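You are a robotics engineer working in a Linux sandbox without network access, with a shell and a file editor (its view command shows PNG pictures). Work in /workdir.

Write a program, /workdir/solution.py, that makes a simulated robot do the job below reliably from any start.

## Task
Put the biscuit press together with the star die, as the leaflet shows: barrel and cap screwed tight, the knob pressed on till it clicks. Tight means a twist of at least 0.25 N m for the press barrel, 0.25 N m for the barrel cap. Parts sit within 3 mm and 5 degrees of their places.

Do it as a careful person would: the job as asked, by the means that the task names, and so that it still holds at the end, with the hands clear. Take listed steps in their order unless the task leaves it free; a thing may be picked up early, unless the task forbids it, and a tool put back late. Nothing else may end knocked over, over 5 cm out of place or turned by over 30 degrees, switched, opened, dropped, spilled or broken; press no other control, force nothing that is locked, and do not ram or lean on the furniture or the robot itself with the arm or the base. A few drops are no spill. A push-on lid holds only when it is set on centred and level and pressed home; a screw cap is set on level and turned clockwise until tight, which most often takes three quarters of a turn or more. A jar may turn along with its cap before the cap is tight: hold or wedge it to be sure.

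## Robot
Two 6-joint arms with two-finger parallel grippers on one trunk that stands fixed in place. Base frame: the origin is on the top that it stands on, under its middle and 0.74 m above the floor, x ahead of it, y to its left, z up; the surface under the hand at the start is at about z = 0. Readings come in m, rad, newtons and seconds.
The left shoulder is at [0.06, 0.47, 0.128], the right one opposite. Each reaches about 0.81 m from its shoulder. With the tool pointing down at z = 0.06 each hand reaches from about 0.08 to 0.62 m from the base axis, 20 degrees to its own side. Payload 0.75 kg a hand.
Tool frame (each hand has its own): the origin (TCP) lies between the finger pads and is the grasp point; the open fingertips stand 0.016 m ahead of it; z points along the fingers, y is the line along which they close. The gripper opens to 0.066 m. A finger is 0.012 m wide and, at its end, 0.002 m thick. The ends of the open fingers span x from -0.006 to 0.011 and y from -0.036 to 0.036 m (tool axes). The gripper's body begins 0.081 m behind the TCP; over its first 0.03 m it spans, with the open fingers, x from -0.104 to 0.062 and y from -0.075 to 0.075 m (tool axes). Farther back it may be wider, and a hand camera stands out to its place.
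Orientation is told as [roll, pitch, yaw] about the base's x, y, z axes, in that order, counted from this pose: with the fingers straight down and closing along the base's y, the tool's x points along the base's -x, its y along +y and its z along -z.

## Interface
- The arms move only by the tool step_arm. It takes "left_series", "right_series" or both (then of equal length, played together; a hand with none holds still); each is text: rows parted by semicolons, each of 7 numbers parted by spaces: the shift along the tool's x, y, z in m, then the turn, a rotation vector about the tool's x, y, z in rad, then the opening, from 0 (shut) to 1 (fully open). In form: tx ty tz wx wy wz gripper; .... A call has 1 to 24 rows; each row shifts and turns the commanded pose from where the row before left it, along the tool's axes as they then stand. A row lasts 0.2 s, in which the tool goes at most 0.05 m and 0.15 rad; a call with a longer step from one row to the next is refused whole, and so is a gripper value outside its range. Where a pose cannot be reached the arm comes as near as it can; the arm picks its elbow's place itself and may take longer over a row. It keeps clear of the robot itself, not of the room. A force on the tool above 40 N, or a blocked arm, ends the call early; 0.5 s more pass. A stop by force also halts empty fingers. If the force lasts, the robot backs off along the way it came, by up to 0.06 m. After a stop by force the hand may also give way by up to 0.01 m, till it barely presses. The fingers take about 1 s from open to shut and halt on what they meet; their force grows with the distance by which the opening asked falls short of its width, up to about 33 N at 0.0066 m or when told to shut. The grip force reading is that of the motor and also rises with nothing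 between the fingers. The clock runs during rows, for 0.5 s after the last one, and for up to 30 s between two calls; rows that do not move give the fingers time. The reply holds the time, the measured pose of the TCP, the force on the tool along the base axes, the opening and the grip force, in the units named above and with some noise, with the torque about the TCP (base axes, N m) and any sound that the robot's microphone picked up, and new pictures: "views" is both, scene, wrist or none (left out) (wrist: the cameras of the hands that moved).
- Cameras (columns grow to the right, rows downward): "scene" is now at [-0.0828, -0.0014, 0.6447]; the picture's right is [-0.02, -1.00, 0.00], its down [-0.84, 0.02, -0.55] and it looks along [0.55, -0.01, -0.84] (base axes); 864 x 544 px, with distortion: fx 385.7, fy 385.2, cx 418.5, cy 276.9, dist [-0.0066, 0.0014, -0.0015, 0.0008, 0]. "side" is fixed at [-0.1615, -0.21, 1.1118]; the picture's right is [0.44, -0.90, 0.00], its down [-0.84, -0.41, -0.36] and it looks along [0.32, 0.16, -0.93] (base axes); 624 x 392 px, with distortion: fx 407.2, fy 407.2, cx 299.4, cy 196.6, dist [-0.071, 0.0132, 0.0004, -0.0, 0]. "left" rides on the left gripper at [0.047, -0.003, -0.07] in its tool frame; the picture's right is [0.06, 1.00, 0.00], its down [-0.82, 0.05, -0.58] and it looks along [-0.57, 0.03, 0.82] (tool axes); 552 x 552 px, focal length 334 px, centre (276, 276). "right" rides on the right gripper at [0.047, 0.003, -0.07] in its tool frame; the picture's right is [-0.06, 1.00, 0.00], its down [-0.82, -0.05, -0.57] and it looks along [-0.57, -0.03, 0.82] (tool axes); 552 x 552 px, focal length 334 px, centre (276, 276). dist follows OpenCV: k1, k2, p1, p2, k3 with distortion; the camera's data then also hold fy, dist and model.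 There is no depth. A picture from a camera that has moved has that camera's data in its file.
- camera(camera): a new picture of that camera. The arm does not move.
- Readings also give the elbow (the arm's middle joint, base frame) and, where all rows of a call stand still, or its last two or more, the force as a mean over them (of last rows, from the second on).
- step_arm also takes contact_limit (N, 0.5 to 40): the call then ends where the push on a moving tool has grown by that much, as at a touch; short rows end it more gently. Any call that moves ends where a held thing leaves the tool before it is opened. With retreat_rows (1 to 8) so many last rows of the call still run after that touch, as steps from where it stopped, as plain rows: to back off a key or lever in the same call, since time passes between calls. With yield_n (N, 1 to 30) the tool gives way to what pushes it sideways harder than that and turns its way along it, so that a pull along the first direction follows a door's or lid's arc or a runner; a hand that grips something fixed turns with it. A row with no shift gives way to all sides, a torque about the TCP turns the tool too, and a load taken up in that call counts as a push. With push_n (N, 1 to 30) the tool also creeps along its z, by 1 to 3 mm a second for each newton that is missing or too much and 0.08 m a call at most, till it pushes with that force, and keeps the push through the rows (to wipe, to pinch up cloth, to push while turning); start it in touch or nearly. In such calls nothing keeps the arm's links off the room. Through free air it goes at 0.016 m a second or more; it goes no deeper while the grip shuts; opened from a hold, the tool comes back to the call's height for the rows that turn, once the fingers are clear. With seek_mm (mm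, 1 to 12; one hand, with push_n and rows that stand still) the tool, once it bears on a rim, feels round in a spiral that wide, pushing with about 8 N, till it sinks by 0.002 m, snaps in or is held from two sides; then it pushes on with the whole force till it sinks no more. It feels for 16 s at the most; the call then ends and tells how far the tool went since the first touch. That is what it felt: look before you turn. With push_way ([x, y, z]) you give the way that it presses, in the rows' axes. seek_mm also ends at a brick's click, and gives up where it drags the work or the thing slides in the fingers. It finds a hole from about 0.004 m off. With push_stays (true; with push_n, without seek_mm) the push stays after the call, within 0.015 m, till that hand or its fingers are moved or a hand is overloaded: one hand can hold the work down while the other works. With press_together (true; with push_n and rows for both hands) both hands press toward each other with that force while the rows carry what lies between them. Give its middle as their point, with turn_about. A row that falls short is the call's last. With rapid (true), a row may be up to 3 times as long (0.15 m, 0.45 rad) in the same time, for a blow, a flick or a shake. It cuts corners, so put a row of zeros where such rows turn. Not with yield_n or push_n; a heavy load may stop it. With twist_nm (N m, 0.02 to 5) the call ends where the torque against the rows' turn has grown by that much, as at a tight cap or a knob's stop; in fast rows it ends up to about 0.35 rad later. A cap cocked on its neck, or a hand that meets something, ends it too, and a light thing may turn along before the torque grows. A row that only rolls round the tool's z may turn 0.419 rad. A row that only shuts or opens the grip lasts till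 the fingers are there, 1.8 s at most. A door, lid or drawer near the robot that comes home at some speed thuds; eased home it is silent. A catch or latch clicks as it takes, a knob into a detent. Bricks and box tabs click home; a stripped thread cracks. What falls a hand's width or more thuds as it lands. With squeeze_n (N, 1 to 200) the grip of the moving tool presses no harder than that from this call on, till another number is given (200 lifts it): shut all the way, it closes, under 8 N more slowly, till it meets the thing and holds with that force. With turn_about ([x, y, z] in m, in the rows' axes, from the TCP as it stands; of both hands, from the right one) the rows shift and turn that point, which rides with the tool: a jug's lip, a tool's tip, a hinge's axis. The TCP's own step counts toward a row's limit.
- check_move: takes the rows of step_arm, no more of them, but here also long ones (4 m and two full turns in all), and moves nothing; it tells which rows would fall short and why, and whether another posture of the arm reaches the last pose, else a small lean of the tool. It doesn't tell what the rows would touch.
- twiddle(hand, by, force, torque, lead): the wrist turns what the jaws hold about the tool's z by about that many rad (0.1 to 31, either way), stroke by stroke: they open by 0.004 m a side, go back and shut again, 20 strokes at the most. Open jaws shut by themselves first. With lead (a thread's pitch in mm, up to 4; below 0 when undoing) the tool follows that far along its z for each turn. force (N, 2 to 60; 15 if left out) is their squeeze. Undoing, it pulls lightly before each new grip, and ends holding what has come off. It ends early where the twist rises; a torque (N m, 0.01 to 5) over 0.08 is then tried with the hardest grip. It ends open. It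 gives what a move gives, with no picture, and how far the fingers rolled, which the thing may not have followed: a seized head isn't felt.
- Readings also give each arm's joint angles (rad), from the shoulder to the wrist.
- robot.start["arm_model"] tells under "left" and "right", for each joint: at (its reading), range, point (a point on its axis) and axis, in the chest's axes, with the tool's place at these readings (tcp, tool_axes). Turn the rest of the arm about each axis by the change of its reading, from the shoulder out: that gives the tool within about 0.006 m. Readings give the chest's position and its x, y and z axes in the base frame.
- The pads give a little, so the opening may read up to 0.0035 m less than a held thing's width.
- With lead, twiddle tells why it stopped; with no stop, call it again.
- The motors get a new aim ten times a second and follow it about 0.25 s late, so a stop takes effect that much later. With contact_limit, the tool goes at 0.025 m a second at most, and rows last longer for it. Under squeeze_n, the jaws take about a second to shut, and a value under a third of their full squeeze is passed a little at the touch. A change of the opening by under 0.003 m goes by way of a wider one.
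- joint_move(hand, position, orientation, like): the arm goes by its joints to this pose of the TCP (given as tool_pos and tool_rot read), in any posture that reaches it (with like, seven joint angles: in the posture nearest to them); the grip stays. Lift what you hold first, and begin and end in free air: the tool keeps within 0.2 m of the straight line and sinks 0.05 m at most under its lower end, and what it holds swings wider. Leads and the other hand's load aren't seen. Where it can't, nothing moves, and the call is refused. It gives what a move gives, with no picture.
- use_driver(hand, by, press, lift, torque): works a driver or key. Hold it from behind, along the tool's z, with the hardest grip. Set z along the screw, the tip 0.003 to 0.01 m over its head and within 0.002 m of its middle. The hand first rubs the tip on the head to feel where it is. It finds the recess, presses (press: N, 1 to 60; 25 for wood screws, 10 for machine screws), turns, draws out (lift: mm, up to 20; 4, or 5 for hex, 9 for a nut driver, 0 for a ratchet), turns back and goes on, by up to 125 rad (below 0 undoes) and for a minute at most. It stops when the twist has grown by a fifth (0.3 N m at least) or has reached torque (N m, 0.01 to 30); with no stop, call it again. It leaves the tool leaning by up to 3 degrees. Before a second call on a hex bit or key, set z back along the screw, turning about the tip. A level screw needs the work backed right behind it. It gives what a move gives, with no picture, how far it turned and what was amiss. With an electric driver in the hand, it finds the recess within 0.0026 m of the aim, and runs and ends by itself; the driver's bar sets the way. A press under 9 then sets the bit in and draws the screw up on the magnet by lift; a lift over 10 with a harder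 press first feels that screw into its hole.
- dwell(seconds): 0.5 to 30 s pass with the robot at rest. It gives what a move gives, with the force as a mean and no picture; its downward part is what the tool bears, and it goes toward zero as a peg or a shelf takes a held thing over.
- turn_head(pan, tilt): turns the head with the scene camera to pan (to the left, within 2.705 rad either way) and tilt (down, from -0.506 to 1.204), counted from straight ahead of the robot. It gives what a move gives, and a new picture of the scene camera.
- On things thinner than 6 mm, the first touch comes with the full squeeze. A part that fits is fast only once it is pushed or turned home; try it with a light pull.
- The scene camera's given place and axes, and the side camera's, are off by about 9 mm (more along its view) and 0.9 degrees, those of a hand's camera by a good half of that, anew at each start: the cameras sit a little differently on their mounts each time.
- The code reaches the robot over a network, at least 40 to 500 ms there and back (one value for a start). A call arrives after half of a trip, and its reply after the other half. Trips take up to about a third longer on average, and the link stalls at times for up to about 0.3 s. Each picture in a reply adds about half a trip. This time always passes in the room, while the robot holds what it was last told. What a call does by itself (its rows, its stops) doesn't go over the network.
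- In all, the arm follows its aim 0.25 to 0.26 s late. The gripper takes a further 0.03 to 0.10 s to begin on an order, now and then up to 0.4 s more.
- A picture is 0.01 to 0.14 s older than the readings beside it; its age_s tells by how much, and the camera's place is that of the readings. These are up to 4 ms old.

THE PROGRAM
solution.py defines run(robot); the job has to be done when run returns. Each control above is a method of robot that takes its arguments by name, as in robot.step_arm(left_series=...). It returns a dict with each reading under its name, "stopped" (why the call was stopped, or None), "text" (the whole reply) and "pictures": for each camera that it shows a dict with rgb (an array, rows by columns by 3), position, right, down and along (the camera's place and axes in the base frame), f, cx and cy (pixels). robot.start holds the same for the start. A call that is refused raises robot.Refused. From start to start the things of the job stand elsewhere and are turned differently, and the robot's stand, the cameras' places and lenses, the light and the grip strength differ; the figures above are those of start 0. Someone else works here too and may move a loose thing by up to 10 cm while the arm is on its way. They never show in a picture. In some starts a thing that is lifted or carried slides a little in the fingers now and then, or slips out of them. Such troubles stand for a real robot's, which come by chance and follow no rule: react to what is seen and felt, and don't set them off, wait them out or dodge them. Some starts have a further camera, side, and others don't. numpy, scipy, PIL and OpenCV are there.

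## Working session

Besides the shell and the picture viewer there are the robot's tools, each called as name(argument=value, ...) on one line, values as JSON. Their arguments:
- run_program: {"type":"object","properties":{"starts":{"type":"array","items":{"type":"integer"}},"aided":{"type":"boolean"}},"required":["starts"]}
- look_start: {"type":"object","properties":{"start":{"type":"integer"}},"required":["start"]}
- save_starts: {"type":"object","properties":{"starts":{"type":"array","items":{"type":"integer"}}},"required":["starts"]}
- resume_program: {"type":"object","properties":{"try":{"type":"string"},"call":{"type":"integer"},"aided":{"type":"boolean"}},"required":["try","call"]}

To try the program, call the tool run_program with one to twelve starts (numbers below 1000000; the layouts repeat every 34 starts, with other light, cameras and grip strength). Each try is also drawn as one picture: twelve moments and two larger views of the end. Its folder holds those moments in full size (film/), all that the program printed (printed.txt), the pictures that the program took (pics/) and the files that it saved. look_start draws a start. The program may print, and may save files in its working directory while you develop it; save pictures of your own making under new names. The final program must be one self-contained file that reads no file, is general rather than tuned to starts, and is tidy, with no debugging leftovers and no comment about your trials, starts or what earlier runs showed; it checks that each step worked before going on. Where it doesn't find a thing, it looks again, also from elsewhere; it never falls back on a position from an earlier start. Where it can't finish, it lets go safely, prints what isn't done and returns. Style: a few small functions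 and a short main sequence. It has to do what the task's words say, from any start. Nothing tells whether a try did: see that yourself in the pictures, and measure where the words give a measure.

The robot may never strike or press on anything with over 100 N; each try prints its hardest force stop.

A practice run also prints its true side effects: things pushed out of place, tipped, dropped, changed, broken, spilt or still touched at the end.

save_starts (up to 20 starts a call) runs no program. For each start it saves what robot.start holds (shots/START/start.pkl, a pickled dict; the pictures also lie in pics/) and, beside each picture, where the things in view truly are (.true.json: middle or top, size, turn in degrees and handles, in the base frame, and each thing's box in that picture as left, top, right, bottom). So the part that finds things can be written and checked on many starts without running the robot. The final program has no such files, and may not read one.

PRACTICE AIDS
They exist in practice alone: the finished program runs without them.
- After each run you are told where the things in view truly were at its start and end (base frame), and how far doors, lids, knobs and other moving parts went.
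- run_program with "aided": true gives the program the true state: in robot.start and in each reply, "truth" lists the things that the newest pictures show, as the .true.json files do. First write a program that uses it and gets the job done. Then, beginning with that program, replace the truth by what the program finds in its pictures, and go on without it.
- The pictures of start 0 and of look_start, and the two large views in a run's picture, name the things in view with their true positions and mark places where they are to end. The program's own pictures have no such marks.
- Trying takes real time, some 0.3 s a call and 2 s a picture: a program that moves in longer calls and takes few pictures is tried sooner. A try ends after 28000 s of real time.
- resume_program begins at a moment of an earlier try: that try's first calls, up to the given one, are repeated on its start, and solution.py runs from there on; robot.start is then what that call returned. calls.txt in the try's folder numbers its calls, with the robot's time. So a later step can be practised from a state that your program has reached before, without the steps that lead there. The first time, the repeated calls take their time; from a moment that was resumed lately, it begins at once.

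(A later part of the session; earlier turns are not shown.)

```bash
cd /workdir && cat src/a_geometry.py src/b_shapes.py src/c_vision.py
```

```text
"""Puts the biscuit press together with the star die, in the leaflet's order.

The arms first calibrate themselves on the two boards. Every part is then found by matching its
outline in the pictures, and all moves are checked against a model of what stands on the table.
Lengths are in metres, except in the tables of shapes; poses are 4 x 4 matrices in the base frame.
"""
import contextlib
import functools
import itertools

import cv2
import numpy as np
from scipy.spatial import ConvexHull
from scipy.spatial.transform import Rotation

MM = 0.001
DEG = np.pi / 180
X, Y, Z = np.eye(3)


class Trouble(Exception):
    """A step did not work; the text says what was seen or felt, and part names the part that it concerns."""

    def __init__(self, text, part=None):
        super().__init__(text)
        self.part = part


class Refusal(Trouble):
    """The robot did not accept a move."""


class NoRoom(Trouble):
    """No way was found to handle a part."""


# ---------------------------------------------------------------- poses and kinematics

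def turn(vector):
    return cv2.Rodrigues(np.asarray(vector, float))[0]


def turn_vector(rotation):
    return Rotation.from_matrix(rotation).as_rotvec()


def pose(rotation=np.eye(3), position=(0, 0, 0)):
    result = np.eye(4)
    result[:3, :3], result[:3, 3] = rotation, position
    return result


def shift(vector):
    return pose(position=vector)


def nudge(six):
    """The pose given by a shift and a rotation vector."""
    return pose(turn(six[3:]), six[:3])


def inverse(frame):
    return pose(frame[:3, :3].T, -frame[:3, :3].T @ frame[:3, 3])


def apply(frame, points):
    return np.asarray(points) @ frame[:3, :3].T + frame[:3, 3]


def norm(vectors):
    return np.linalg.norm(vectors, axis=-1)


def unit(vectors):
    return vectors / (norm(vectors)[..., None] + 1e-12)


def heading(angle):
    return np.stack([np.cos(angle), np.sin(angle), 0 * angle], -1)


def corners(*ranges):
    return np.array(list(itertools.product(*ranges)), float)


def level(x, y, yaw, z=0.0):
    return pose(turn(Z * yaw), (x, y, z))


def between(start, end, share):
    """The pose that lies this share of the straight way from start to end."""
    return pose(turn(turn_vector(end[:3, :3] @ start[:3, :3].T) * share) @ start[:3, :3],
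                start[:3, 3] + (end[:3, 3] - start[:3, 3]) * share)


def difference(start, end):
    return np.r_[end[:3, 3] - start[:3, 3], turn_vector(end[:3, :3] @ start[:3, :3].T)]


def lean(frame):
    """The angle between a part's axis and the vertical."""
    return np.arccos(np.clip(frame[2, 2], -1, 1))


DOWN = np.diag([-1.0, 1.0, -1.0])
SHOULDER = {"left": np.array([0.06, 0.47, 0.1283]), "right": np.array([0.06, -0.47, 0.1283])}
JOINT_SIGNS = {"left": np.array([-1, 1, 1, -1, 1, -1]), "right": np.ones(6)}
JOINT_AXES = np.array([Z, Y, Y, Z, Y, Z])
JOINT_STEPS = np.array([[0, 0, 0], [0, 0, 0], [0.05955, 0, 0.3], [0, 0, 0.2], [0, 0, 0.1], [0, 0, 0.2]])
JOINT_LOW = np.array([-2.0, -1.5, 0.45, -2.9, -1.7, -2.93])
JOINT_HIGH = np.array([2.0, 1.17, 2.95, 2.9, 2.12, 2.93])
STRAIGHT_WRIST = 0.25


def nearer_shoulder(frame):
    return SHOULDER["left" if frame[1, 3] > 0 else "right"]


def tool_rotation(azimuth, tilt=0.0):
    """Fingers down, closing across the azimuth, and tilted to point toward it."""
    return turn(Z * azimuth) @ turn(-Y * tilt) @ DOWN


def link_frames(hand, joints):
    """The frames after each joint; the last one is the tool's."""
    frames = [shift(SHOULDER[hand])]
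    for axis, step, angle in zip(JOINT_AXES, JOINT_STEPS, joints):
        frames.append(frames[-1] @ pose(turn(axis * angle), step))
    return frames[1:]


def tool_pose(hand, joints):
    return link_frames(hand, joints)[-1]


def joints_for(hand, tool, near=np.zeros(6)):
    """The elbow-up joint angles for a tool pose, with the wrist's rolls nearest to given ones."""
    wrist = tool[:3, 3] - tool[:3, 2] * JOINT_STEPS[5, 2] - SHOULDER[hand]
    upper, fore = norm(JOINT_STEPS[2]), JOINT_STEPS[3:5, 2].sum()
    crank = np.arctan2(*JOINT_STEPS[2, ::2])
    bend = np.arccos(np.clip((wrist @ wrist - upper ** 2 - fore ** 2) / (2 * upper * fore), -1, 1))
    waist = np.arctan2(wrist[1], wrist[0])
    pitch = np.arctan2(norm(wrist[:2]), wrist[2]) - np.arctan2(fore * np.sin(bend), upper + fore * np.cos(bend))
    rest = (turn(Z * waist) @ turn(Y * (pitch + bend))).T @ tool[:3, :3]
    roll = np.arctan2(rest[1, 2], rest[0, 2])
    roll -= np.pi * np.round((roll - near[3]) / np.pi)
    rest = turn(-Z * roll) @ rest
    spin = np.arctan2(rest[1, 0], rest[1, 1])
    spin -= 2 * np.pi * np.round((spin - near[5]) / (2 * np.pi))
    return np.array([waist, pitch - crank, bend + crank, roll, np.arctan2(rest[0, 2], rest[2, 2]), spin])


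def usable(joints):
    """Whether the joints are in their ranges and the wrist is bent enough for its two rolls to be told apart."""
    return bool(np.all(joints > JOINT_LOW) and np.all(joints < JOINT_HIGH) and abs(joints[4]) > STRAIGHT_WRIST)


def slopes(function, x, step=1e-5):
    """A function's value at x and its derivatives there."""
    value = function(x)
    return value, np.stack([(function(x + step * way) - value) / step for way in np.eye(len(x))], -1)


# ---------------------------------------------------------------- shapes

class Shape:
    """A turned part, given by a closed (radius, height) profile in mm and the straight edges of any flat wings.

    tilts are the angles of its axis, in degrees, at which it may come to lie.
    """

    def __init__(self, colour, profile, tilts=(), lines=()):
        self.colour, self.tilts = colour, tilts
        self.corners = np.array(profile, float).reshape(-1, 2) * MM
        self.sides = np.roll(self.corners, -1, 0) - self.corners
        self.before = np.roll(self.sides, 1, 0)
        self.lines = np.array(lines, float).reshape(-1, 2, 3) * MM
        self.hull = np.vstack([r * heading(np.arange(16) * np.pi / 8) + z * Z for r, z in self.corners]
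                              + [*self.lines, *self.lines * [1, 1, 0]])
        self.middle = Z * self.hull[:, 2].max() / 2

    def resting(self, rotation):
        """The pose in which the part, turned this way, rests on the origin."""
        return pose(rotation, -rotation @ self.middle * [1, 1, 0] - Z * (self.hull @ rotation[2]).min())

    def hides(self, points, eye):
        """Which points (in the part's frame) the part itself hides from the eye."""
        ray = unit(eye - points)[:, None]
        start = points[:, None] + ray * 0.3 * MM
        (r, z), (dr, dz) = self.corners.T, self.sides.T
        a = dz * r + dr * (start[..., 2] - z)
        b = dr * ray[..., 2]
        qa = dz ** 2 * (ray[..., :2] ** 2).sum(-1) - b ** 2 + 1e-18
        qb = dz ** 2 * (ray * start)[..., :2].sum(-1) - a * b
        qc = dz ** 2 * (start[..., :2] ** 2).sum(-1) - a ** 2
        gap = qb ** 2 - qa * qc + np.where(dz == 0, 1e-9 * qb ** 2, -(qa * 0.4 * MM) ** 2)
        hidden = np.zeros(len(points), bool)
        for sign in (1, -1):
            reach = (-qb + sign * np.sqrt(np.maximum(gap, 0))) / qa
            hit = start + ray * reach[..., None]
            along = ((norm(hit[..., :2]) - r) * dr + (hit[..., 2] - z) * dz) / (dr ** 2 + dz ** 2)
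            hidden |= ((gap >= 0) & (reach > 0) & (along > 0) & (along < 1)).any(1)
        if len(self.lines) and len(self.corners):
            wing = self.lines.max((0, 1))
            reach = (wing[2] - start[:, 0, 2]) / ray[:, 0, 2]
            hit = abs(start[:, 0] + ray[:, 0] * reach[:, None])[:, :2]
            hidden |= (reach > 0) & (hit < wing[:2] - 0.3 * MM).all(1) & (norm(hit) > r.max())
        return hidden

    def edges(self, eye, spacing):
        """Points on the edges that show from the eye, and the edges' directions, in the part's frame."""
        points, ways = [], []
        away, azimuth = norm(eye[:2]), np.arctan2(eye[1], eye[0])

        def straight(a, b):
            count = int(norm(b - a) / spacing + 0.5)
            points.append(a + np.outer((np.arange(count) + 0.5) / max(count, 1), b - a))
            ways.append(np.tile(unit(b - a), (count, 1)))

        for (r, z), side, before in zip(self.corners, self.sides, self.before):
            if r > 0 and before[0] * side[1] > before[1] * side[0]:
                angle = np.linspace(0, 2 * np.pi, max(10, int(2 * np.pi * r / spacing)), endpoint=False)
                facing = [s[1] * (away * np.cos(angle) - r) - s[0] * (eye[2] - z) > 0 for s in (side, before)]
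                sharp = unit(side) @ unit(before) < 0.65
                angle = azimuth + angle[(facing[0] != facing[1]) | (sharp & facing[0])]
                points.append(r * heading(angle) + z * Z)
                ways.append(heading(angle + np.pi / 2))
            touch = r + side[0] * (eye[2] - z) / side[1] if side[1] > 0 else np.inf
            for sign in (1, -1) if abs(touch) < away else ():
                out = heading(azimuth + sign * np.arccos(touch / away))
                straight(r * out + z * Z, (r + side[0]) * out + (z + side[1]) * Z)
        for a, b in self.lines:
            straight(a, b)
        points, ways = np.vstack(points), np.vstack(ways)
        seen = ~self.hides(points, eye)
        return points[seen], ways[seen]

    def skin(self, spacing):
        """Points spread over the part's surface."""
        rings = list(self.lines)
        for corner, side in zip(self.corners, self.sides):
            count = int(norm(side) / spacing) + 1
            for r, z in corner + np.outer((np.arange(count) + 0.5) / count, side):
                rings.append(r * heading(np.arange(0, 2 * np.pi - 1e-6, spacing / (r + 1e-6))) + z * Z)
        return np.vstack(rings)


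def tube(inner, outer, height):
    return [(inner, 0), (outer, 0), (outer, height), (inner, height)]


def chain(*points):
    return list(zip(points, points[1:]))


WINGS = [line for s in (1, -1) for line in chain((10, 29 * s, 6), (10, 54 * s, 6), (-10, 54 * s, 6), (-10, 29 * s, 6))]
SHAPES = {
    "ring": Shape("red", [(18.75, 0), (28.1, 0), (28.1, 18), (24.5, 18), (24.5, 4), (18.75, 4)], (12,)),
    "die": Shape("yellow", tube(0, 23.7, 4.5), (15,)),
    "barrel": Shape("plain", [(21.9, 0), (23.3, 0), (23.9, 0.8), (23.9, 92), (27.3, 92.3), (27.4, 95), (23.9, 95),
                              (23.9, 109.2), (23.2, 110), (21.9, 110)], (88,)),
    "plunger": Shape("plain", [(0, 0), (20.4, 0), (20.4, 12.5), (4.45, 12.5), (4.45, 153), (2.9, 155), (0, 155)],
                     (95,)),
    "grip": Shape("red", tube(24.5, 30, 6), (0,), WINGS),
    "cap": Shape("black", [(24.5, 0), (27.7, 0), (27.7, 16), (5.25, 16), (5.25, 12.2), (24.5, 12.2)], (12,)),
    "sleeve": Shape("plain", tube(5.1, 10.05, 24), (90,)),
    "knob": Shape("red", [(4.5, 0), (10.7, 0), (11.55, 1.1), (11.55, 14), (15, 15.8), (16.7, 18.1), (16.7, 25.3),
                          (15.4, 27.8), (13, 29), (0, 29), (0, 12), (4.5, 12)], (90, 74, 180)),
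    "flower die": Shape("green", tube(0, 23.7, 4.5)),
    "ribbon die": Shape("blue", tube(0, 23.7, 4.5)),
}
LEAFLET = Shape("plain", [], lines=chain((0, 210, 5), (150, 210, 265), (150, -210, 265), (0, -210, 5), (0, 210, 5)))

# ---------------------------------------------------------------- pictures

class View:
    """An undistorted picture, the pose of its camera and the pixels that something else covers."""

    def __init__(self, picture):
        rgb = np.ascontiguousarray(picture["rgb"])
        self.focal = np.array([picture["f"], picture.get("fy", picture["f"])])
        self.centre = np.array([picture["cx"], picture["cy"]]) - 0.5
        if "dist" in picture:
            matrix = np.diag([*self.focal, 1.0])
            matrix[:2, 2] = self.centre
            rgb = cv2.undistort(rgb, matrix, np.array(picture["dist"], float))
        self.rgb = cv2.GaussianBlur(rgb.astype(np.float32), (0, 0), 0.7)
        axes = np.stack([picture["right"], picture["down"], picture["along"]], 1)
        self.camera = pose(Rotation.from_matrix(axes).as_matrix(), picture["position"])
        self.covered = np.ones(rgb.shape[:2], np.uint8)
        self.covered[3:-3, 3:-3] = 0
        self.screens = []

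    def project(self, points, camera=None):
        local = apply(inverse(self.camera if camera is None else camera), points)
        return local[..., :2] / np.maximum(local[..., 2:], 0.005) * self.focal + self.centre

    def at_height(self, pixels, height):
        """The points of a level plane that these pixels show."""
        rays = np.insert((pixels - self.centre) / self.focal, 2, 1, axis=-1) @ self.camera[:3, :3].T
        eye = self.camera[:3, 3]
        return eye + rays * (height - eye[2]) / np.minimum(rays[..., 2:], -1e-3)

    def cover(self, points, margin=3):
        outline = cv2.convexHull(np.clip(self.project(points), -5000, 5000).astype(np.int32))
        cv2.fillConvexPoly(self.covered, outline, 1)
        cv2.polylines(self.covered, [outline], True, 1, 2 * margin)

    def shows(self, pixels):
        return sample(self.covered, pixels, 1) == 0

    def across(self, points, ways):
        """The pixels of points on edges, and the edges' normals in the picture."""
        pixels = self.project(points)
        along = unit(self.project(points + ways * 1e-4) - pixels)
        return pixels, along[:, ::-1] * [1, -1]

    def outline(self, shape, place, step):
        """A part's edge points, about step pixels apart: in its own frame, as pixels, and their normals."""
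        eye = apply(inverse(place), self.camera[:3, 3])
        points, ways = shape.edges(eye, step * norm(eye - shape.middle) / self.focal[0])
        for other, at in self.screens:
            if other is not shape:
                seen = ~other.hides(apply(inverse(at) @ place, points), apply(inverse(at), self.camera[:3, 3]))
                points, ways = points[seen], ways[seen]
        return (points, *self.across(apply(place, points), ways @ place[:3, :3].T))

    def edge_maps(self):
        """For eight directions of the normal, how near each pixel is to a clear edge (0 to 255)."""
        dx, dy = (cv2.Sobel(self.rgb, -1, *order) / 8 for order in ((1, 0), (0, 1)))
        normals = heading(np.arange(8) * np.pi / 8).astype(np.float32)
        slope = np.array([norm(dx * nx + dy * ny) for nx, ny, _ in normals])
        maps = np.clip(slope / 4 - 0.25, 0, 1) * np.clip((slope / (slope.max(0) + 1e-3) - 0.85) * 10, 0, 1)
        for k, normal in enumerate(normals[:, 1::-1].round().astype(int)):
            maps[k] *= slope[k] >= np.maximum(np.roll(slope[k], normal, (0, 1)), np.roll(slope[k], -normal, (0, 1)))
            maps[k] = cv2.GaussianBlur(cv2.dilate(maps[k], np.ones((3, 3))), (0, 0), 0.8)
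        return (maps * 255).astype(np.uint8)

    def support(self, pixels, normals):
        """Over the last axis: how much edge lies under these pixels, and how many of them show."""
        column, row = np.moveaxis(np.clip(pixels + 0.5, 0, np.array(self.covered.shape[::-1]) - 1).astype(int), -1, 0)
        way = np.round(np.arctan2(normals[:, 1], normals[:, 0]) * 8 / np.pi).astype(int) % 8
        seen = 1 - self.covered[row, column]
        return np.array([(self.edge_maps[way, row, column] * seen).sum(-1) / 255, seen.sum(-1)])

    def nearest_edges(self, pixels, normals, spread):
        """For each pixel, the distance along its normal to the likeliest edge, and that edge's strength."""
        reach = int(3 * spread) + 2
        offsets = np.arange(-reach - 1, reach + 1.1, 0.5)
        profile = sample(self.rgb, pixels[:, None] + normals[:, None] * offsets[:, None], 0)
        slope = norm(profile[:, 2:] - profile[:, :-2])
        before, middle, after = slope[:, :-2], slope[:, 1:-1], slope[:, 2:]
        offsets = offsets[2:-2] + 0.25 * (before - after) / np.minimum(before - 2 * middle + after, -1e-6)
        merit = np.log(np.minimum(middle, 60) + 1e-3) - (offsets / spread) ** 2 / 2
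        merit[(middle < before) | (middle < after)] = -np.inf
        best = np.arange(len(pixels)), merit.argmax(1)
        found = np.isfinite(merit[best])
        return np.where(found, offsets[best], 0), middle[best] * found


def sample(image, pixels, outside):
    count = pixels.size // 2
    grid = np.resize(pixels.astype(np.float32).ravel(), (count // 512 + 1, 512, 2))
    values = cv2.remap(image, grid, None, cv2.INTER_LINEAR, borderValue=[outside] * 3)
    return values.reshape(-1, *image.shape[2:])[:count].reshape(pixels.shape[:-1] + image.shape[2:])


def scan(shape, views, place, shifts):
    """How well the part's outline lies on edges after each of these shifts."""
    found, seen, count = np.zeros((3, len(shifts)))
    for view in views:
        points, _, normals = view.outline(shape, place, 4)
        support = np.hstack([view.support(view.project(apply(place, points) + some[:, None]), normals)
                             for some in np.array_split(shifts, len(shifts) // 200 + 1)])
        found, seen, count = found + support[0], seen + support[1], count + len(points)
    return (found + 0.3 * (count - seen)) / np.maximum(count, 1)


def fit(shape, views, guess, doubt, pivot, x=np.zeros(6), coarse=()):
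    """Moves a part onto the edges nearby; doubt tells how far it may shift and turn in the pivot's frame.

    Returns its pose and the share of its outline that lies on edges.
    """
    doubt = np.asarray(doubt) + 1e-9

    def moved(x):
        return pivot @ nudge(x) @ inverse(pivot) @ guess

    for spread in (*coarse, 3, 2, 1.5, 1, 1, 0.7, 0.7):
        matrix, pull, hits, count = np.diag(doubt ** -2), -x / doubt ** 2, 0.0, 5.0
        for view in views:
            points, pixels, normals = view.outline(shape, moved(x), 4)
            seen = view.shows(pixels)
            points, pixels, normals = points[seen], pixels[seen], normals[seen]
            miss, strength = view.nearest_edges(pixels, normals, spread)
            slope = slopes(lambda x: (view.project(apply(moved(x), points)) * normals).sum(1), x)[1]
            weight = strength / (strength + 8) / (1 + (miss / spread) ** 2) ** 2 / spread ** 2 / 4
            matrix += slope.T @ (slope * weight[:, None])
            pull += slope.T @ (miss * weight)
            hits += (abs(miss) < 1.2) @ np.clip(strength / 8, 0, 1) + 0.05 * (~seen).sum()
            count += seen.sum() + 0.15 * (~seen).sum()
        x = x + np.linalg.solve(matrix, pull)
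    return moved(x), hits / count


def best_match(results):
    return max(results, key=lambda result: result[1])


def sweep(shape, views, guess, doubt, pivot):
    """Like fit, but it first searches as far as three times the doubt, and round the axis for wings."""
    steps = [np.linspace(-3 * size, 3 * size, 1 + 2 * min(int(size / (0.3 * MM)), 20)) for size in doubt[:3]]
    shifts = corners(*steps)
    scores, results = scan(shape, views, guess, shifts @ pivot[:3, :3].T), []
    for _ in range(3):
        best = shifts[scores.argmax()]
        results.append(fit(shape, views, guess, doubt, pivot, np.r_[best, 0, 0, 0]))
        scores[norm(shifts - best) < 2 * MM] = 0
    place, share = best_match(results)
    if len(shape.lines):
        turned = [place @ level(0, 0, yaw) for yaw in np.arange(-20, 20.1, 0.5) * DEG]
        place = max(turned, key=lambda place: scan(shape, views, place, np.zeros((1, 3)))[0])
        return fit(shape, views, place, doubt, pivot)
    return place, share


def rock(shape, views, guess, doubt, pivot):
    """Like sweep, but it also searches over tilts of the part's axis."""
    doubt, tries = np.r_[doubt[:3], [max(doubt[3:5])] * 3], []
    shifts, tilts = corners(*[np.arange(-5, 6) * 1.4 * MM] * 3), corners(*[np.arange(-6, 7) * 3 * DEG] * 2, [0])
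    shifts = shifts[norm(shifts) < 7.1 * MM]
    for tilt in tilts[norm(tilts) < 3.6 * doubt[3]] @ (inverse(pivot) @ guess)[:3, :3].T:
        place = pivot @ pose(turn(tilt)) @ inverse(pivot) @ guess
        scores = scan(shape, views, place, shifts)
        tries.append((shift(shifts[scores.argmax()]) @ place, scores.max()))
    tries.sort(key=lambda item: -item[1])
    place = best_match(fit(shape, views, place, doubt, pivot, coarse=(5, 4)) for place, _ in tries[:6])[0]
    return sweep(shape, views, place, doubt / 3, pivot)


def locate(shape, views, guess, doubt, pivot):
    """Like sweep, but where the match is not good it searches farther and takes a clearly better one."""
    near = sweep(shape, views, guess, doubt, pivot)
    if near[1] > 0.78:
        return near
    far = best_match([sweep(shape, views, guess, 3 * doubt, pivot), rock(shape, views, near[0], 3 * doubt, pivot)])
    return far if far[1] > max(near[1] + 0.12, 0.6) else near
```

```bash
cd /workdir && cat src/d_arm.py src/e_room.py src/f_calibrate.py src/g_survey.py
```

```text
# ---------------------------------------------------------------- the arms

MOUNT = {"left": nudge([0.0473, -0.00285, -0.07005, -0.4899, -0.4614, 1.4589]),
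         "right": nudge([0.0473, 0.00285, -0.07005, -0.4691, -0.4976, 1.5737])}
FULL_OPENING = 0.066
SLACK = np.array([0, 0.06, 0.03, 0, -0.06, 0])
HAND_BLOCKS = [corners((-30, 30), (-75, 75), (-105, -75)) * MM, corners((37, 62), (-14, 14), (-92, -65)) * MM,
               corners((-110, -30), (-25, 25), (-150, -100)) * MM]


def fingers(width):
    """The corners of the two fingers and of their feet in the tool's frame."""
    tip, root = corners((-2, 9), (0, 2), [16.5]), corners((-28, 28), (5, 29), [-55])
    blocks = np.stack([root, tip], 1).reshape(8, 3), corners((-28, 28), (5, 29), (-68, -47))
    return [(block * MM + Y * width / 2) * [1, side, 1] for block in blocks for side in (1, -1)]


def filled(block):
    """Points spread through a block that is given by its eight corners."""
    block = block.reshape(2, 2, 2, 3)
    shares = [np.linspace(0, 1, int(norm(np.diff(block, axis=k)).max() / (15 * MM)) + 2) for k in range(3)]
    return np.einsum("ai,bj,ck,ijkx->abcx", *[np.c_[1 - share, share] for share in shares], block).reshape(-1, 3)


@functools.lru_cache(None)
def hand_balls(width):
    """Points that stand for the hand, in the tool's frame, and how much room each of them needs."""
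    groups = [(filled(finger), 3.5 * MM) for finger in fingers(width)]
    groups += [(filled(block), 10 * MM) for block in HAND_BLOCKS] + [(np.outer(np.arange(12, 22), -Z / 100), 45 * MM)]
    return np.vstack([points for points, _ in groups]), np.concatenate([[room] * len(p) for p, room in groups])


class Arm:
    """One arm. It takes and gives true poses: errors holds those of its joints, base and camera mount."""

    def __init__(self, robot, hand, readings):
        self.robot, self.hand, self.readings = robot, hand, readings
        self.errors, self.opening, self.heard = np.zeros(18), FULL_OPENING, ""
        self.load = {}  # the carried parts' poses in the tool's frame, the gripped one first
        self.home = joints_for(hand, pose(DOWN, SHOULDER[hand] + [0.22, 0, 0.17]))

    def reading(self, name):
        return np.array(self.readings[f"{self.hand}_{name}"])

    def call(self, control, may_stop=False, **arguments):
        """Works one of the robot's controls; returns why it stopped early, where it may."""
        try:
            reply = getattr(self.robot, control)(**arguments)
        except self.robot.Refused as refusal:
            raise Refusal(f"the {self.hand} arm refused a move: {refusal}") from None
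        self.readings.update(reply)
        self.heard += str(reply.get("heard", ""))
        if reply["stopped"] and not may_stop:
            raise Trouble(reply["stopped"])
        return reply["stopped"]

    def base(self, errors):
        return shift(SHOULDER[self.hand]) @ nudge(errors[6:12]) @ shift(-SHOULDER[self.hand])

    def true_pose(self, joints, errors=None):
        errors = self.errors if errors is None else errors
        return self.base(errors) @ tool_pose(self.hand, joints + errors[:6])

    def camera(self, joints, errors=None):
        errors = self.errors if errors is None else errors
        return self.true_pose(joints, errors) @ MOUNT[self.hand] @ nudge(errors[12:])

    def solve(self, tool, near=np.zeros(6)):
        return joints_for(self.hand, inverse(self.base(self.errors)) @ tool, near + self.errors[:6]) - self.errors[:6]

    @property
    def joints(self):
        """The joint readings, made finer by the reading of the tool's position."""
        rough = np.delete(self.reading("joint angles"), 2) * JOINT_SIGNS[self.hand]
        position, slope = slopes(lambda joints: tool_pose(self.hand, joints)[:3, 3], rough)
        return rough + np.linalg.pinv(slope) @ (self.reading("tool_pos") - position)

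    @property
    def tool(self):
        return self.true_pose(self.joints)

    def swing(self, goal):
        """Goes straight to these joint angles."""
        start = self.joints
        stops = np.linspace(start, goal, int(np.max(abs(goal - start) / [0.6, 0.6, 0.6, 1, 1, 2])) + 2)
        for joints in [*filter(usable, stops[1:-1]), goal]:
            tool = tool_pose(self.hand, joints)
            try:
                self.call("joint_move", hand=self.hand, position=tool[:3, 3].tolist(),
                          orientation=Rotation.from_matrix(tool[:3, :3] @ DOWN).as_euler("xyz").tolist(),
                          like=np.insert(joints * JOINT_SIGNS[self.hand], 2, 0).tolist())
            except Refusal:
                self.follow(np.linspace(self.joints, joints, 16)[1:], 0.5)

    def play(self, rows, **options):
        for first in range(0, len(rows), 24):
            series = "; ".join(" ".join(f"{x:.6f}" for x in [*row, self.opening / FULL_OPENING])
                               for row in rows[first:first + 24])
            stopped = self.call("step_arm", **{f"{self.hand}_series": series}, **options)
            if stopped:
                return stopped
        return None

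    def follow(self, path, pace=1.0):
        """Takes the tool through the poses of these joint angles."""
        rows, last = [], tool_pose(self.hand, self.joints)
        for joints in path:
            start, end = last, tool_pose(self.hand, joints)
            way = difference(start, end)
            count = int(max(norm(way[:3]) / 0.03, norm(way[3:]) / 0.13) / pace) + 1
            for share in np.arange(1, count + 1) / count:
                step, last = inverse(last) @ between(start, end, share), between(start, end, share)
                rows.append([*step[:3, 3], *turn_vector(step[:3, :3])])
        self.play(rows)

    def line(self, target, pace=0.5):
        start, joints = self.tool, self.joints
        count = int(norm(difference(start, target)) / 0.1) + 1
        self.follow([self.solve(between(start, target, (k + 1) / count), joints) for k in range(count)], pace)

    def hover(self, target):
        """Comes down to the target with the slack of shoulder and elbow taken up."""
        self.line(shift(Z * 0.015) @ target)
        self.follow([self.joints - SLACK, self.joints], 0.5)
        self.line(target, 0.3)

    def creep(self, target, point=np.zeros(3), way=-Z, least=1.5 * MM, push=4.0):
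        """Goes to the target in small steps and keeps a point of the tool in line; something in the way ends it.

        Returns the distance that is left.
        """
        unanswered, forces = 0.0, []
        while True:
            miss = apply(target, point) - apply(self.tool, point)
            left = miss @ way
            forces.append(-self.reading("wrist_force") @ way)
            if left < 0.4 * MM or unanswered > 5 * MM or (unanswered > 0 and forces[-1] > np.median(forces) + push):
                return left
            step = np.clip(left / 4, least, 8 * MM)
            self.line(shift(0.6 * (miss - left * way) + step * way) @ self.tool, 1)
            gone = left - (apply(target, point) - apply(self.tool, point)) @ way
            unanswered = max(0, unanswered + min(step, 2 * MM) - 2.5 * max(gone, 0))

    def seek(self):
        """Presses lightly downward and feels round till the load sinks in."""
        self.play([np.zeros(6)] * 3, push_n=6, seek_mm=4, push_way=(-self.tool[2, :3]).tolist(), may_stop=True)

    def ease(self, bearable=3):
        """Takes the weight of the arm off what it rests on."""
        for _ in range(8):
            if self.reading("wrist_force")[2] < bearable:
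                break
            self.line(shift(Z * min(self.reading("wrist_force")[2] - 1, 15) * 0.6 * MM) @ self.tool, 1)

    def grip(self, width):
        self.opening = min(width, FULL_OPENING)
        self.play([np.zeros(6)])

    def view(self, picture):
        view = View(picture)
        view.joints, view.camera = self.joints, self.camera(self.joints)
        for finger in fingers(self.reading("width")):
            view.cover(apply(self.tool, finger), 6)
        return view

    def look(self):
        self.call("dwell", seconds=0.5)
        return self.view(self.robot.camera(camera=self.hand)["pictures"][self.hand])

    @property
    def gripped(self):
        return next(iter(self.load))

    @property
    def held(self):
        return self.load[self.gripped]

    def carried(self, tool):
        return {name: tool @ held for name, held in self.load.items()}

    def blocks(self):
        """The corners of convex blocks that hold the hand and the forearm."""
        frames = self.base(self.errors) @ link_frames(self.hand, self.joints + self.errors[:6])
        cube, joints = corners(*[(-0.035, 0.035)] * 3), [frames[2][:3, 3], frames[4][:3, 3], apply(self.tool, -0.14 * Z)]
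        return ([apply(self.tool, block) for block in HAND_BLOCKS + fingers(self.reading("width"))]
                + [np.vstack([cube + start, cube + end]) for start, end in chain(*joints)])


# ---------------------------------------------------------------- keeping clear

def solid(points):
    """The planes that bound the convex hull of these points, with further ones that blunt its sharp edges."""
    ways = unit(np.delete(corners(*[(-1, 0, 1)] * 3), 13, 0))
    planes = np.vstack([ConvexHull(points).equations, np.c_[ways, -(points @ ways.T).max(0)]])
    return np.unique(planes.round(6), axis=0)


def column(centres, radius):
    """Points on level circles about these centres."""
    return np.vstack([radius * heading(np.arange(12) * np.pi / 6) + centre for centre in centres])


FLOOR = np.array([[0, 0, 1, 3 * MM]])
TRUNK = [column([[0, 0, 0], [0, 0, 0.045]], 0.048), column([[0, 0, 0.04], [-0.16, 0, 0.55]], 0.03)]
TRUNK += [column(corners([back, 0.06], [y], [0, top]), radius)
          for y in (0.47, -0.47) for back, radius, top in ((-0.1, 0.122, 0.034), (0.05, 0.092, 0.15))]
SAG = 12 * MM


class Room:
    """The free room of one arm among convex solids, with its fingers this far apart and a load in them."""

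    def __init__(self, arm, solids, width=FULL_OPENING, load=()):
        self.arm, self.planes = arm, np.vstack(solids).astype(np.float32)
        self.firsts = np.cumsum([0] + [len(planes) for planes in solids[:-1]])
        points, needs = hand_balls(round(width, 3))
        self.points = np.vstack([points, *load])
        self.needs = np.r_[needs, np.full(len(self.points) - len(points), 2 * MM), [45 * MM] * 10]

    def distances(self, points, sag=0.0):
        """For each solid, about how far each point lies outside it, if it may sink by sag."""
        offsets = self.planes[:, 3:] - sag * np.maximum(self.planes[:, 2:3], 0)
        return np.maximum.reduceat(self.planes[:, :3] @ points.T.astype(np.float32) + offsets, self.firsts)

    def gaps(self, joints, sag=0.0):
        """The room that is to spare toward each solid."""
        frames = self.arm.base(self.arm.errors) @ link_frames(self.arm.hand, joints + self.arm.errors[:6])
        forearm = np.linspace(frames[2][:3, 3], frames[4][:3, 3], 10)
        return (self.distances(np.vstack([apply(frames[-1], self.points), forearm]), sag) - self.needs).min(1)

    def clearance(self, joints):
        """The room that is to spare in a quick move, in which the arm sags."""
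        return self.gaps(joints, SAG).min()

    def posture(self, tool, near=np.zeros(6)):
        """The joint angles for a tool pose, or None where it is out of reach or the wrist nearly straight."""
        joints = self.arm.solve(tool, near)
        return joints if usable(joints) else None

    def strain(self, tool, retreat):
        """How cramped it is to come to a tool pose from a point that far off; infinite where it cannot be done."""
        joints, worst = np.zeros(6), 0.0
        for share in np.linspace(0, 1, 3 + int(norm(retreat) / 0.05)):
            joints = self.posture(shift(retreat * share) @ tool, joints)
            gaps = -np.ones(1) if joints is None else self.gaps(joints)
            if gaps.min() < -3.5 * MM:
                return np.inf
            limits = np.r_[joints - JOINT_LOW, JOINT_HIGH - joints, abs(joints[4]) - STRAIGHT_WRIST]
            worst = max(worst, np.exp(-gaps / 0.008).sum() + np.exp(-limits / 0.2).sum() + 0.1 * joints[3] ** 2)
        return worst

    def route(self, start, goal, margin):
        """Postures that lead from start to goal and keep this clearance, except close to those two; or None."""
        ends, random = [(end, self.gaps(end, SAG) - MM) for end in (start, goal)], np.random.default_rng(0)

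        def clear(joints):
            needs = np.min([gaps + 0.03 * max(norm(joints - end) - 0.15, 0) for end, gaps in ends], 0)
            return np.all(self.gaps(joints, SAG) > np.minimum(needs, margin))

        def free(a, b):
            count = int(np.max(abs(b - a) / [1, 1, 1, 2, 2, 4]) / 0.025) + 2
            return usable(b) and all(map(clear, np.linspace(a, b, count)))

        if free(start, goal):
            return [goal]
        trees = [[start]], [[goal]]
        steps = [*np.outer([-0.12, -0.25, -0.45], np.eye(6)[1]), *random.normal([0, -0.15, 0, 0, 0, 0], 0.2, (150, 6))]
        for (count, step), side in itertools.product(enumerate(steps), (0, 1)):
            branch = trees[side][0 if count < 40 else random.integers(len(trees[side]))]
            if free(branch[-1], branch[-1] + step):
                trees[side].append(branch + [branch[-1] + step])
                for other in trees[1 - side][:4] + trees[1 - side][4:][-3:]:
                    out, back = (other, trees[side][-1]) if side else (trees[side][-1], other)
                    if free(out[-1], back[-1]):
                        return out[1:] + back[::-1]
        return None

    def travel(self, goal):
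        """Swings to these joint angles, going round what is in the way."""
        for margin in (15 * MM, 5 * MM, -5 * MM) if goal is not None else ():
            path = self.route(self.arm.joints, goal, margin)
            if path:
                for joints in path:
                    self.arm.swing(joints)
                return
        raise Trouble(f"the {self.arm.hand} arm finds no free way")


# ---------------------------------------------------------------- calibration on the boards

BOARD_SIZES = np.array([[0.2, 0.22], [0.2, 0.17]])
BOARD_TOP, BOARD_ROUNDING = 8 * MM, 2 * MM
ARM_DOUBTS = np.r_[0.03, 0.012, 0.012, 0.07, 0.03, 0.05, [0.004] * 3, [0.006] * 3, [0.004] * 3, [0.008] * 3]
DOUBTS = np.r_[ARM_DOUBTS, ARM_DOUBTS, [0.008] * 3, [0.015] * 3, [0.02, 0.02, 0.1] * 2]


def tealness(view):
    """Higher on the boards than on the table, and not a number on things of other colours."""
    red, green, blue = np.moveaxis(view.rgb + 4, -1, 0)
    teal = np.log(green / red)
    teal[(green < 45) | (blue < green / 2) | (teal < -0.35) | (teal > 0.55) | (view.covered > 0)] = np.nan
    return teal


def find_boards(view):
    """The rough place (x, y, yaw) of each board."""
    grid = corners(np.arange(-0.1, 0.65, 0.004), np.arange(-0.6, 0.6, 0.004), [BOARD_TOP]).reshape(-1, 300, 3)
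    teal = sample(tealness(view), view.project(grid), np.nan)
    plan = np.nan_to_num(np.clip((teal - np.nanpercentile(teal, 30)) / 0.08 - 1, -1, 1))
    window, boards = corners(*[np.arange(-45, 46) * 0.004] * 2, [0]).reshape(91, 91, 3), []
    for size in BOARD_SIZES:
        tries = []
        for yaw in np.arange(-30, 31, 3) * DEG:
            outside = (abs(window @ turn(Z * yaw))[..., :2] - size / 2).max(-1)
            score = cv2.filter2D(plan, -1, -np.sign(outside) * (abs(outside) < 0.024), borderType=cv2.BORDER_CONSTANT)
            tries.append((score.max(), *grid.reshape(-1, 3)[score.argmax(), :2], yaw))
        boards.append(max(tries)[1:])
        plan[(abs(apply(inverse(level(*boards[-1])), grid))[..., :2] < size / 2).all(-1)] = -1
    return np.array(boards)


def board_edges(boards, eye):
    """Points where the sight lines graze the boards' far edges, and the ways out over those edges."""
    points, outs = [], []
    for board, size in zip(boards, BOARD_SIZES):
        for out, along in ((X, Y), (-X, Y), (Y, X), (-Y, X)):
            edge = (out + np.outer(np.linspace(-0.9, 0.9, 20), along)) * np.r_[size / 2, 0]
            points.append(apply(level(*board, BOARD_TOP), edge))
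            outs.append(np.tile(turn(Z * board[2]) @ out, (20, 1)))
    points, outs = np.vstack(points), np.vstack(outs)
    ahead, below = ((points - eye) * outs).sum(1, keepdims=True), eye[2] - BOARD_TOP
    return points + BOARD_ROUNDING * (unit(outs * below + Z * ahead) - outs - Z), outs, ahead[:, 0] > 0.003


def measure_boards(view, boards, reach):
    """Which of the boards' edge points are found within reach pixels, where, and the edges' normals."""
    points, outs, far = board_edges(boards, view.camera[:3, 3])
    pixels, normals = view.across(points, np.cross(outs, Z))
    normals *= np.sign((normals * (view.project(points + outs * MM) - pixels)).sum(1, keepdims=True))
    profile = sample(tealness(view), pixels[:, None] + normals[:, None] * np.arange(-reach - 4, reach + 5)[:, None], np.nan)
    windows = np.lib.stride_tricks.sliding_window_view(profile, 9, axis=1)
    drop = np.nan_to_num(windows[..., :4].mean(2) - windows[..., 5:].mean(2))
    best = windows[np.arange(len(points)), drop.argmax(1)]
    inside, outside = best[:, :3].mean(1), best[:, 6:].mean(1)
    fine = (best[:, 2:7].sum(1) - 5 * outside) / (inside - outside + 1e-9) - 2.5
    found = (drop.max(1) > 0.1) & (abs(fine) < 1.5) & (far | (reach > 10))
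    return found, (pixels + normals * (drop.argmax(1) - reach + fine)[:, None])[found], normals[found]


def adjust(arms, scene, views, boards):
    """Finds the errors of the arms and of the scene camera, and the boards' places, that explain the pictures.

    Returns the boards' places and the median miss in pixels for each camera.
    """
    x, given = np.zeros(len(DOUBTS)), scene.camera
    cameras = [(scene, 2, lambda x: given @ nudge(x[36:42]))]
    cameras += [(view, k, lambda x, k=k, view=view: arms[k].camera(view.joints, x[18 * k:18 * k + 18]))
                for k in range(2) for view in views[k]]
    for reach in (60, 40, 25, 15, 8, 5, 3, 3, 3):
        matrix, pull, misses = np.diag(DOUBTS ** -2), -x / DOUBTS ** 2, [[], [], []]
        for view, k, camera in cameras:
            view.camera = camera(x)
            found, pixels, normals = measure_boards(view, boards + x[42:].reshape(2, 3), reach)

            def offsets(x):
                points = board_edges(boards + x[42:].reshape(2, 3), view.camera[:3, 3])[0][found]
                return ((view.project(points, camera(x)) - pixels) * normals).sum(1)

            miss, slope = slopes(offsets, x)
            spread = max(reach / 3 - 0.6, 0.4)
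            weight = 1 / (spread ** 2 + miss ** 2) / 4
            matrix += slope.T @ (slope * weight[:, None])
            pull -= slope.T @ (miss * weight)
            misses[k] += list(abs(miss))
        x = x + np.linalg.solve(matrix, pull)
    for view, _, camera in cameras:
        view.camera = camera(x)
    arms[0].errors, arms[1].errors = x[:18], x[18:36]
    return boards + x[42:].reshape(2, 3), [np.median(miss) if len(miss) > 40 else np.inf for miss in misses]


def board_views(room, boards, count, random):
    """Pictures of the boards from many postures of an arm."""
    arm, view, postures = room.arm, room.arm.look(), []
    for _ in range(5000):
        place = [random.uniform(0.08, 0.42), np.sign(SHOULDER[arm.hand][1]) * random.uniform(-0.1, 0.42), 0.235]
        slant = turn(heading(random.uniform(0, 2 * np.pi)) * random.uniform(10, 45) * DEG)
        joints = room.posture(pose(slant @ tool_rotation(random.uniform(0, 2 * np.pi)), place))
        if joints is not None and abs(joints[3]) < 1.1 and len(postures) < count and room.clearance(joints) > 0.015:
            camera = arm.camera(joints)
            points, outs, far = board_edges(boards, camera[:3, 3])
            seen = far & view.shows(view.project(points, camera)) & (norm(points - camera[:3, 3]) < 0.55)
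            if abs(outs[seen, :2]).sum(0).min() > 16:
                postures.append(joints)
    views = []
    for joints in sorted(postures, key=lambda joints: joints[5]):
        room.travel(joints)
        views.append(arm.look())
    room.travel(arm.home)
    return views


def back_wall(boards, gap):
    return np.array([[-1, 0, 0, boards[:, 0].mean() + gap]])


def calibrate(robot, arms, random):
    """Calibrates both arms and the scene camera; returns the boards' places and the pictures, the scene's first."""
    for arm in arms:
        arm.errors = np.zeros(18)
        arm.swing(arm.home)
    scene = View(robot.turn_head(pan=0.0, tilt=1.13)["pictures"]["scene"])
    boards = find_boards(scene)
    x = boards[:, 0].mean()
    behind = solid(np.vstack([corners([x + 0.09, x + 0.4], [-0.5, 0.5], [0]), corners([x + 0.2, x + 0.4], [-0.5, 0.5], [0.28])]))
    solids = [FLOOR - [0, 0, 0, 0.165], behind, back_wall(boards, 0.36)] + [solid(points) for points in TRUNK]
    views = [board_views(Room(arm, solids), boards, 12, random) for arm in arms]
    boards, misses = adjust(arms, scene, views, boards)
    if max(misses) > 0.5:
        raise Trouble("the pictures of the boards do not agree")
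    return boards, [scene] + [view for pair in zip(*views) for view in pair]


# ---------------------------------------------------------------- finding things

COLOURS = {  # lower and upper bounds of log(red / green), log(blue / green) and the brightest channel
    "red": ([0.4, -0.6, 0], [3, 0.3, 300]), "yellow": ([-0.15, -4, 120], [0.45, -0.45, 300]),
    "green": ([-3, -3, 60], [-0.28, -0.33, 300]), "blue": ([-3, 0.1, 60], [0, 3, 300]),
    "black": ([-0.3, -0.5, 0], [0.35, 0.3, 125]), "plain": ([-0.3, -0.5, 40], [0.35, 0.2, 300])}
FOUND = 0.5


def find_leaflet(views, boards):
    shifts = corners(np.arange(0.06, 0.24, 0.003), np.arange(-0.15, 0.2, 0.003), [0])
    tries = []
    for yaw in np.arange(-18, 19, 1.5) * DEG:
        guess = level(*boards[:, :2].mean(0), yaw)
        scores = scan(LEAFLET, views[:1], guess, shifts)
        tries.append((scores.max(), shift(shifts[scores.argmax()]) @ guess))
    guess = max(tries, key=lambda item: item[0])[1]
    return fit(LEAFLET, best_views(LEAFLET, views, guess), guess, [0.004, 0.004, 0.001, 0, 0, 0.02], guess)


def coloured(view, colour):
    ratios = np.log((view.rgb[..., ::2] + 4) / (view.rgb[..., 1:2] + 4))
    features, (low, high) = np.dstack([ratios, view.rgb.max(-1)]), COLOURS[colour]
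    return np.maximum(((features > low) & (features < high)).all(-1), view.covered / np.float32(2))


def proposals(shape, view, rotations, spots):
    """The likeliest poses of a part that rests, turned in one of these ways, on one of these spots."""
    colour, found, cells = coloured(view, shape.colour), [], {}
    edges = (view.edge_maps.max(0) * (1 - view.covered) > 128).astype(np.uint8)
    pixels, scale = view.project(spots + Z * 0.015), norm(spots - view.camera[:3, 3]) / view.focal[0]
    gaps = sample(cv2.distanceTransform(1 - edges, cv2.DIST_L2, 3), pixels, 1000) * scale
    spots = spots[gaps < shape.corners[:, 0].max() + 5 * MM]
    probes = shape.skin(6 * MM)
    probes = probes[::len(probes) // 16]
    for rotation in rotations:
        offset = shape.resting(rotation)[:3, 3]
        places = spots[sample(colour, view.project(spots[:, None] + offset + probes @ rotation.T), 0).mean(1) > 0.55]
        tiles = view.project(places) // 90 @ [1, 100]
        for tile in np.unique(tiles):
            here = places[tiles == tile]
            scores = scan(shape, [view], pose(rotation, here.mean(0) + offset), here - here.mean(0))
            for _ in range(3):
                best = here[scores.argmax()]
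                found.append((scores.max(), tuple(best // 0.03), pose(rotation, best + offset)))
                scores[norm(here - best) < 0.015] = 0
    for _, cell, place in sorted(found, key=lambda item: -item[0]):
        cells.setdefault(cell, []).append(place)
    return [place for places in list(cells.values())[:50] for place in places[:4]]


def best_views(shape, views, place, count=6):
    """Those views that show the whole part largest."""
    def worth(view):
        return view.shows(view.project(apply(place, shape.hull))).mean() ** 2 / norm(view.camera[:3, 3] - place[:3, 3])
    return sorted(views, key=worth)[-count:]


def search(shape, views, spots, height):
    """The pose of a part that may lie on any of these spots or stand this high above them, or None."""
    lying = [turn(Z * yaw * DEG) @ turn(Y * tilt * DEG) for tilt in shape.tilts for yaw in range(0, 360, 12)]
    results = [(None, FOUND)]
    for count, (view, (rotations, up)) in enumerate(itertools.product(views, (([np.eye(3)], height), (lying, 0)))):
        tries = []
        for guess in proposals(shape, view, rotations, spots + Z * up):
            ray = view.camera[:3, 3] - apply(guess, shape.middle)
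            shifts = np.outer(np.arange(-4, 13, 2) * MM, ray / ray[2])[:, None] + corners(*[[-1.5, 0, 1.5]] * 2, [0]) * MM
            near = best_views(shape, views, guess)
            scores = scan(shape, near, guess, shifts.reshape(-1, 3))
            tries.append((scores.max(), shift(shifts.reshape(-1, 3)[scores.argmax()]) @ guess, near))
        for _, guess, near in sorted(tries, key=lambda item: -item[0])[:5]:
            results.append(fit(shape, near, guess, [0.004] * 3 + [0.1] * 3, shift(apply(guess, shape.middle)), coarse=(6, 4, 3)))
        if best_match(results)[1] > 0.75 - 0.01 * count:
            break
    return best_match(results)[0]
```

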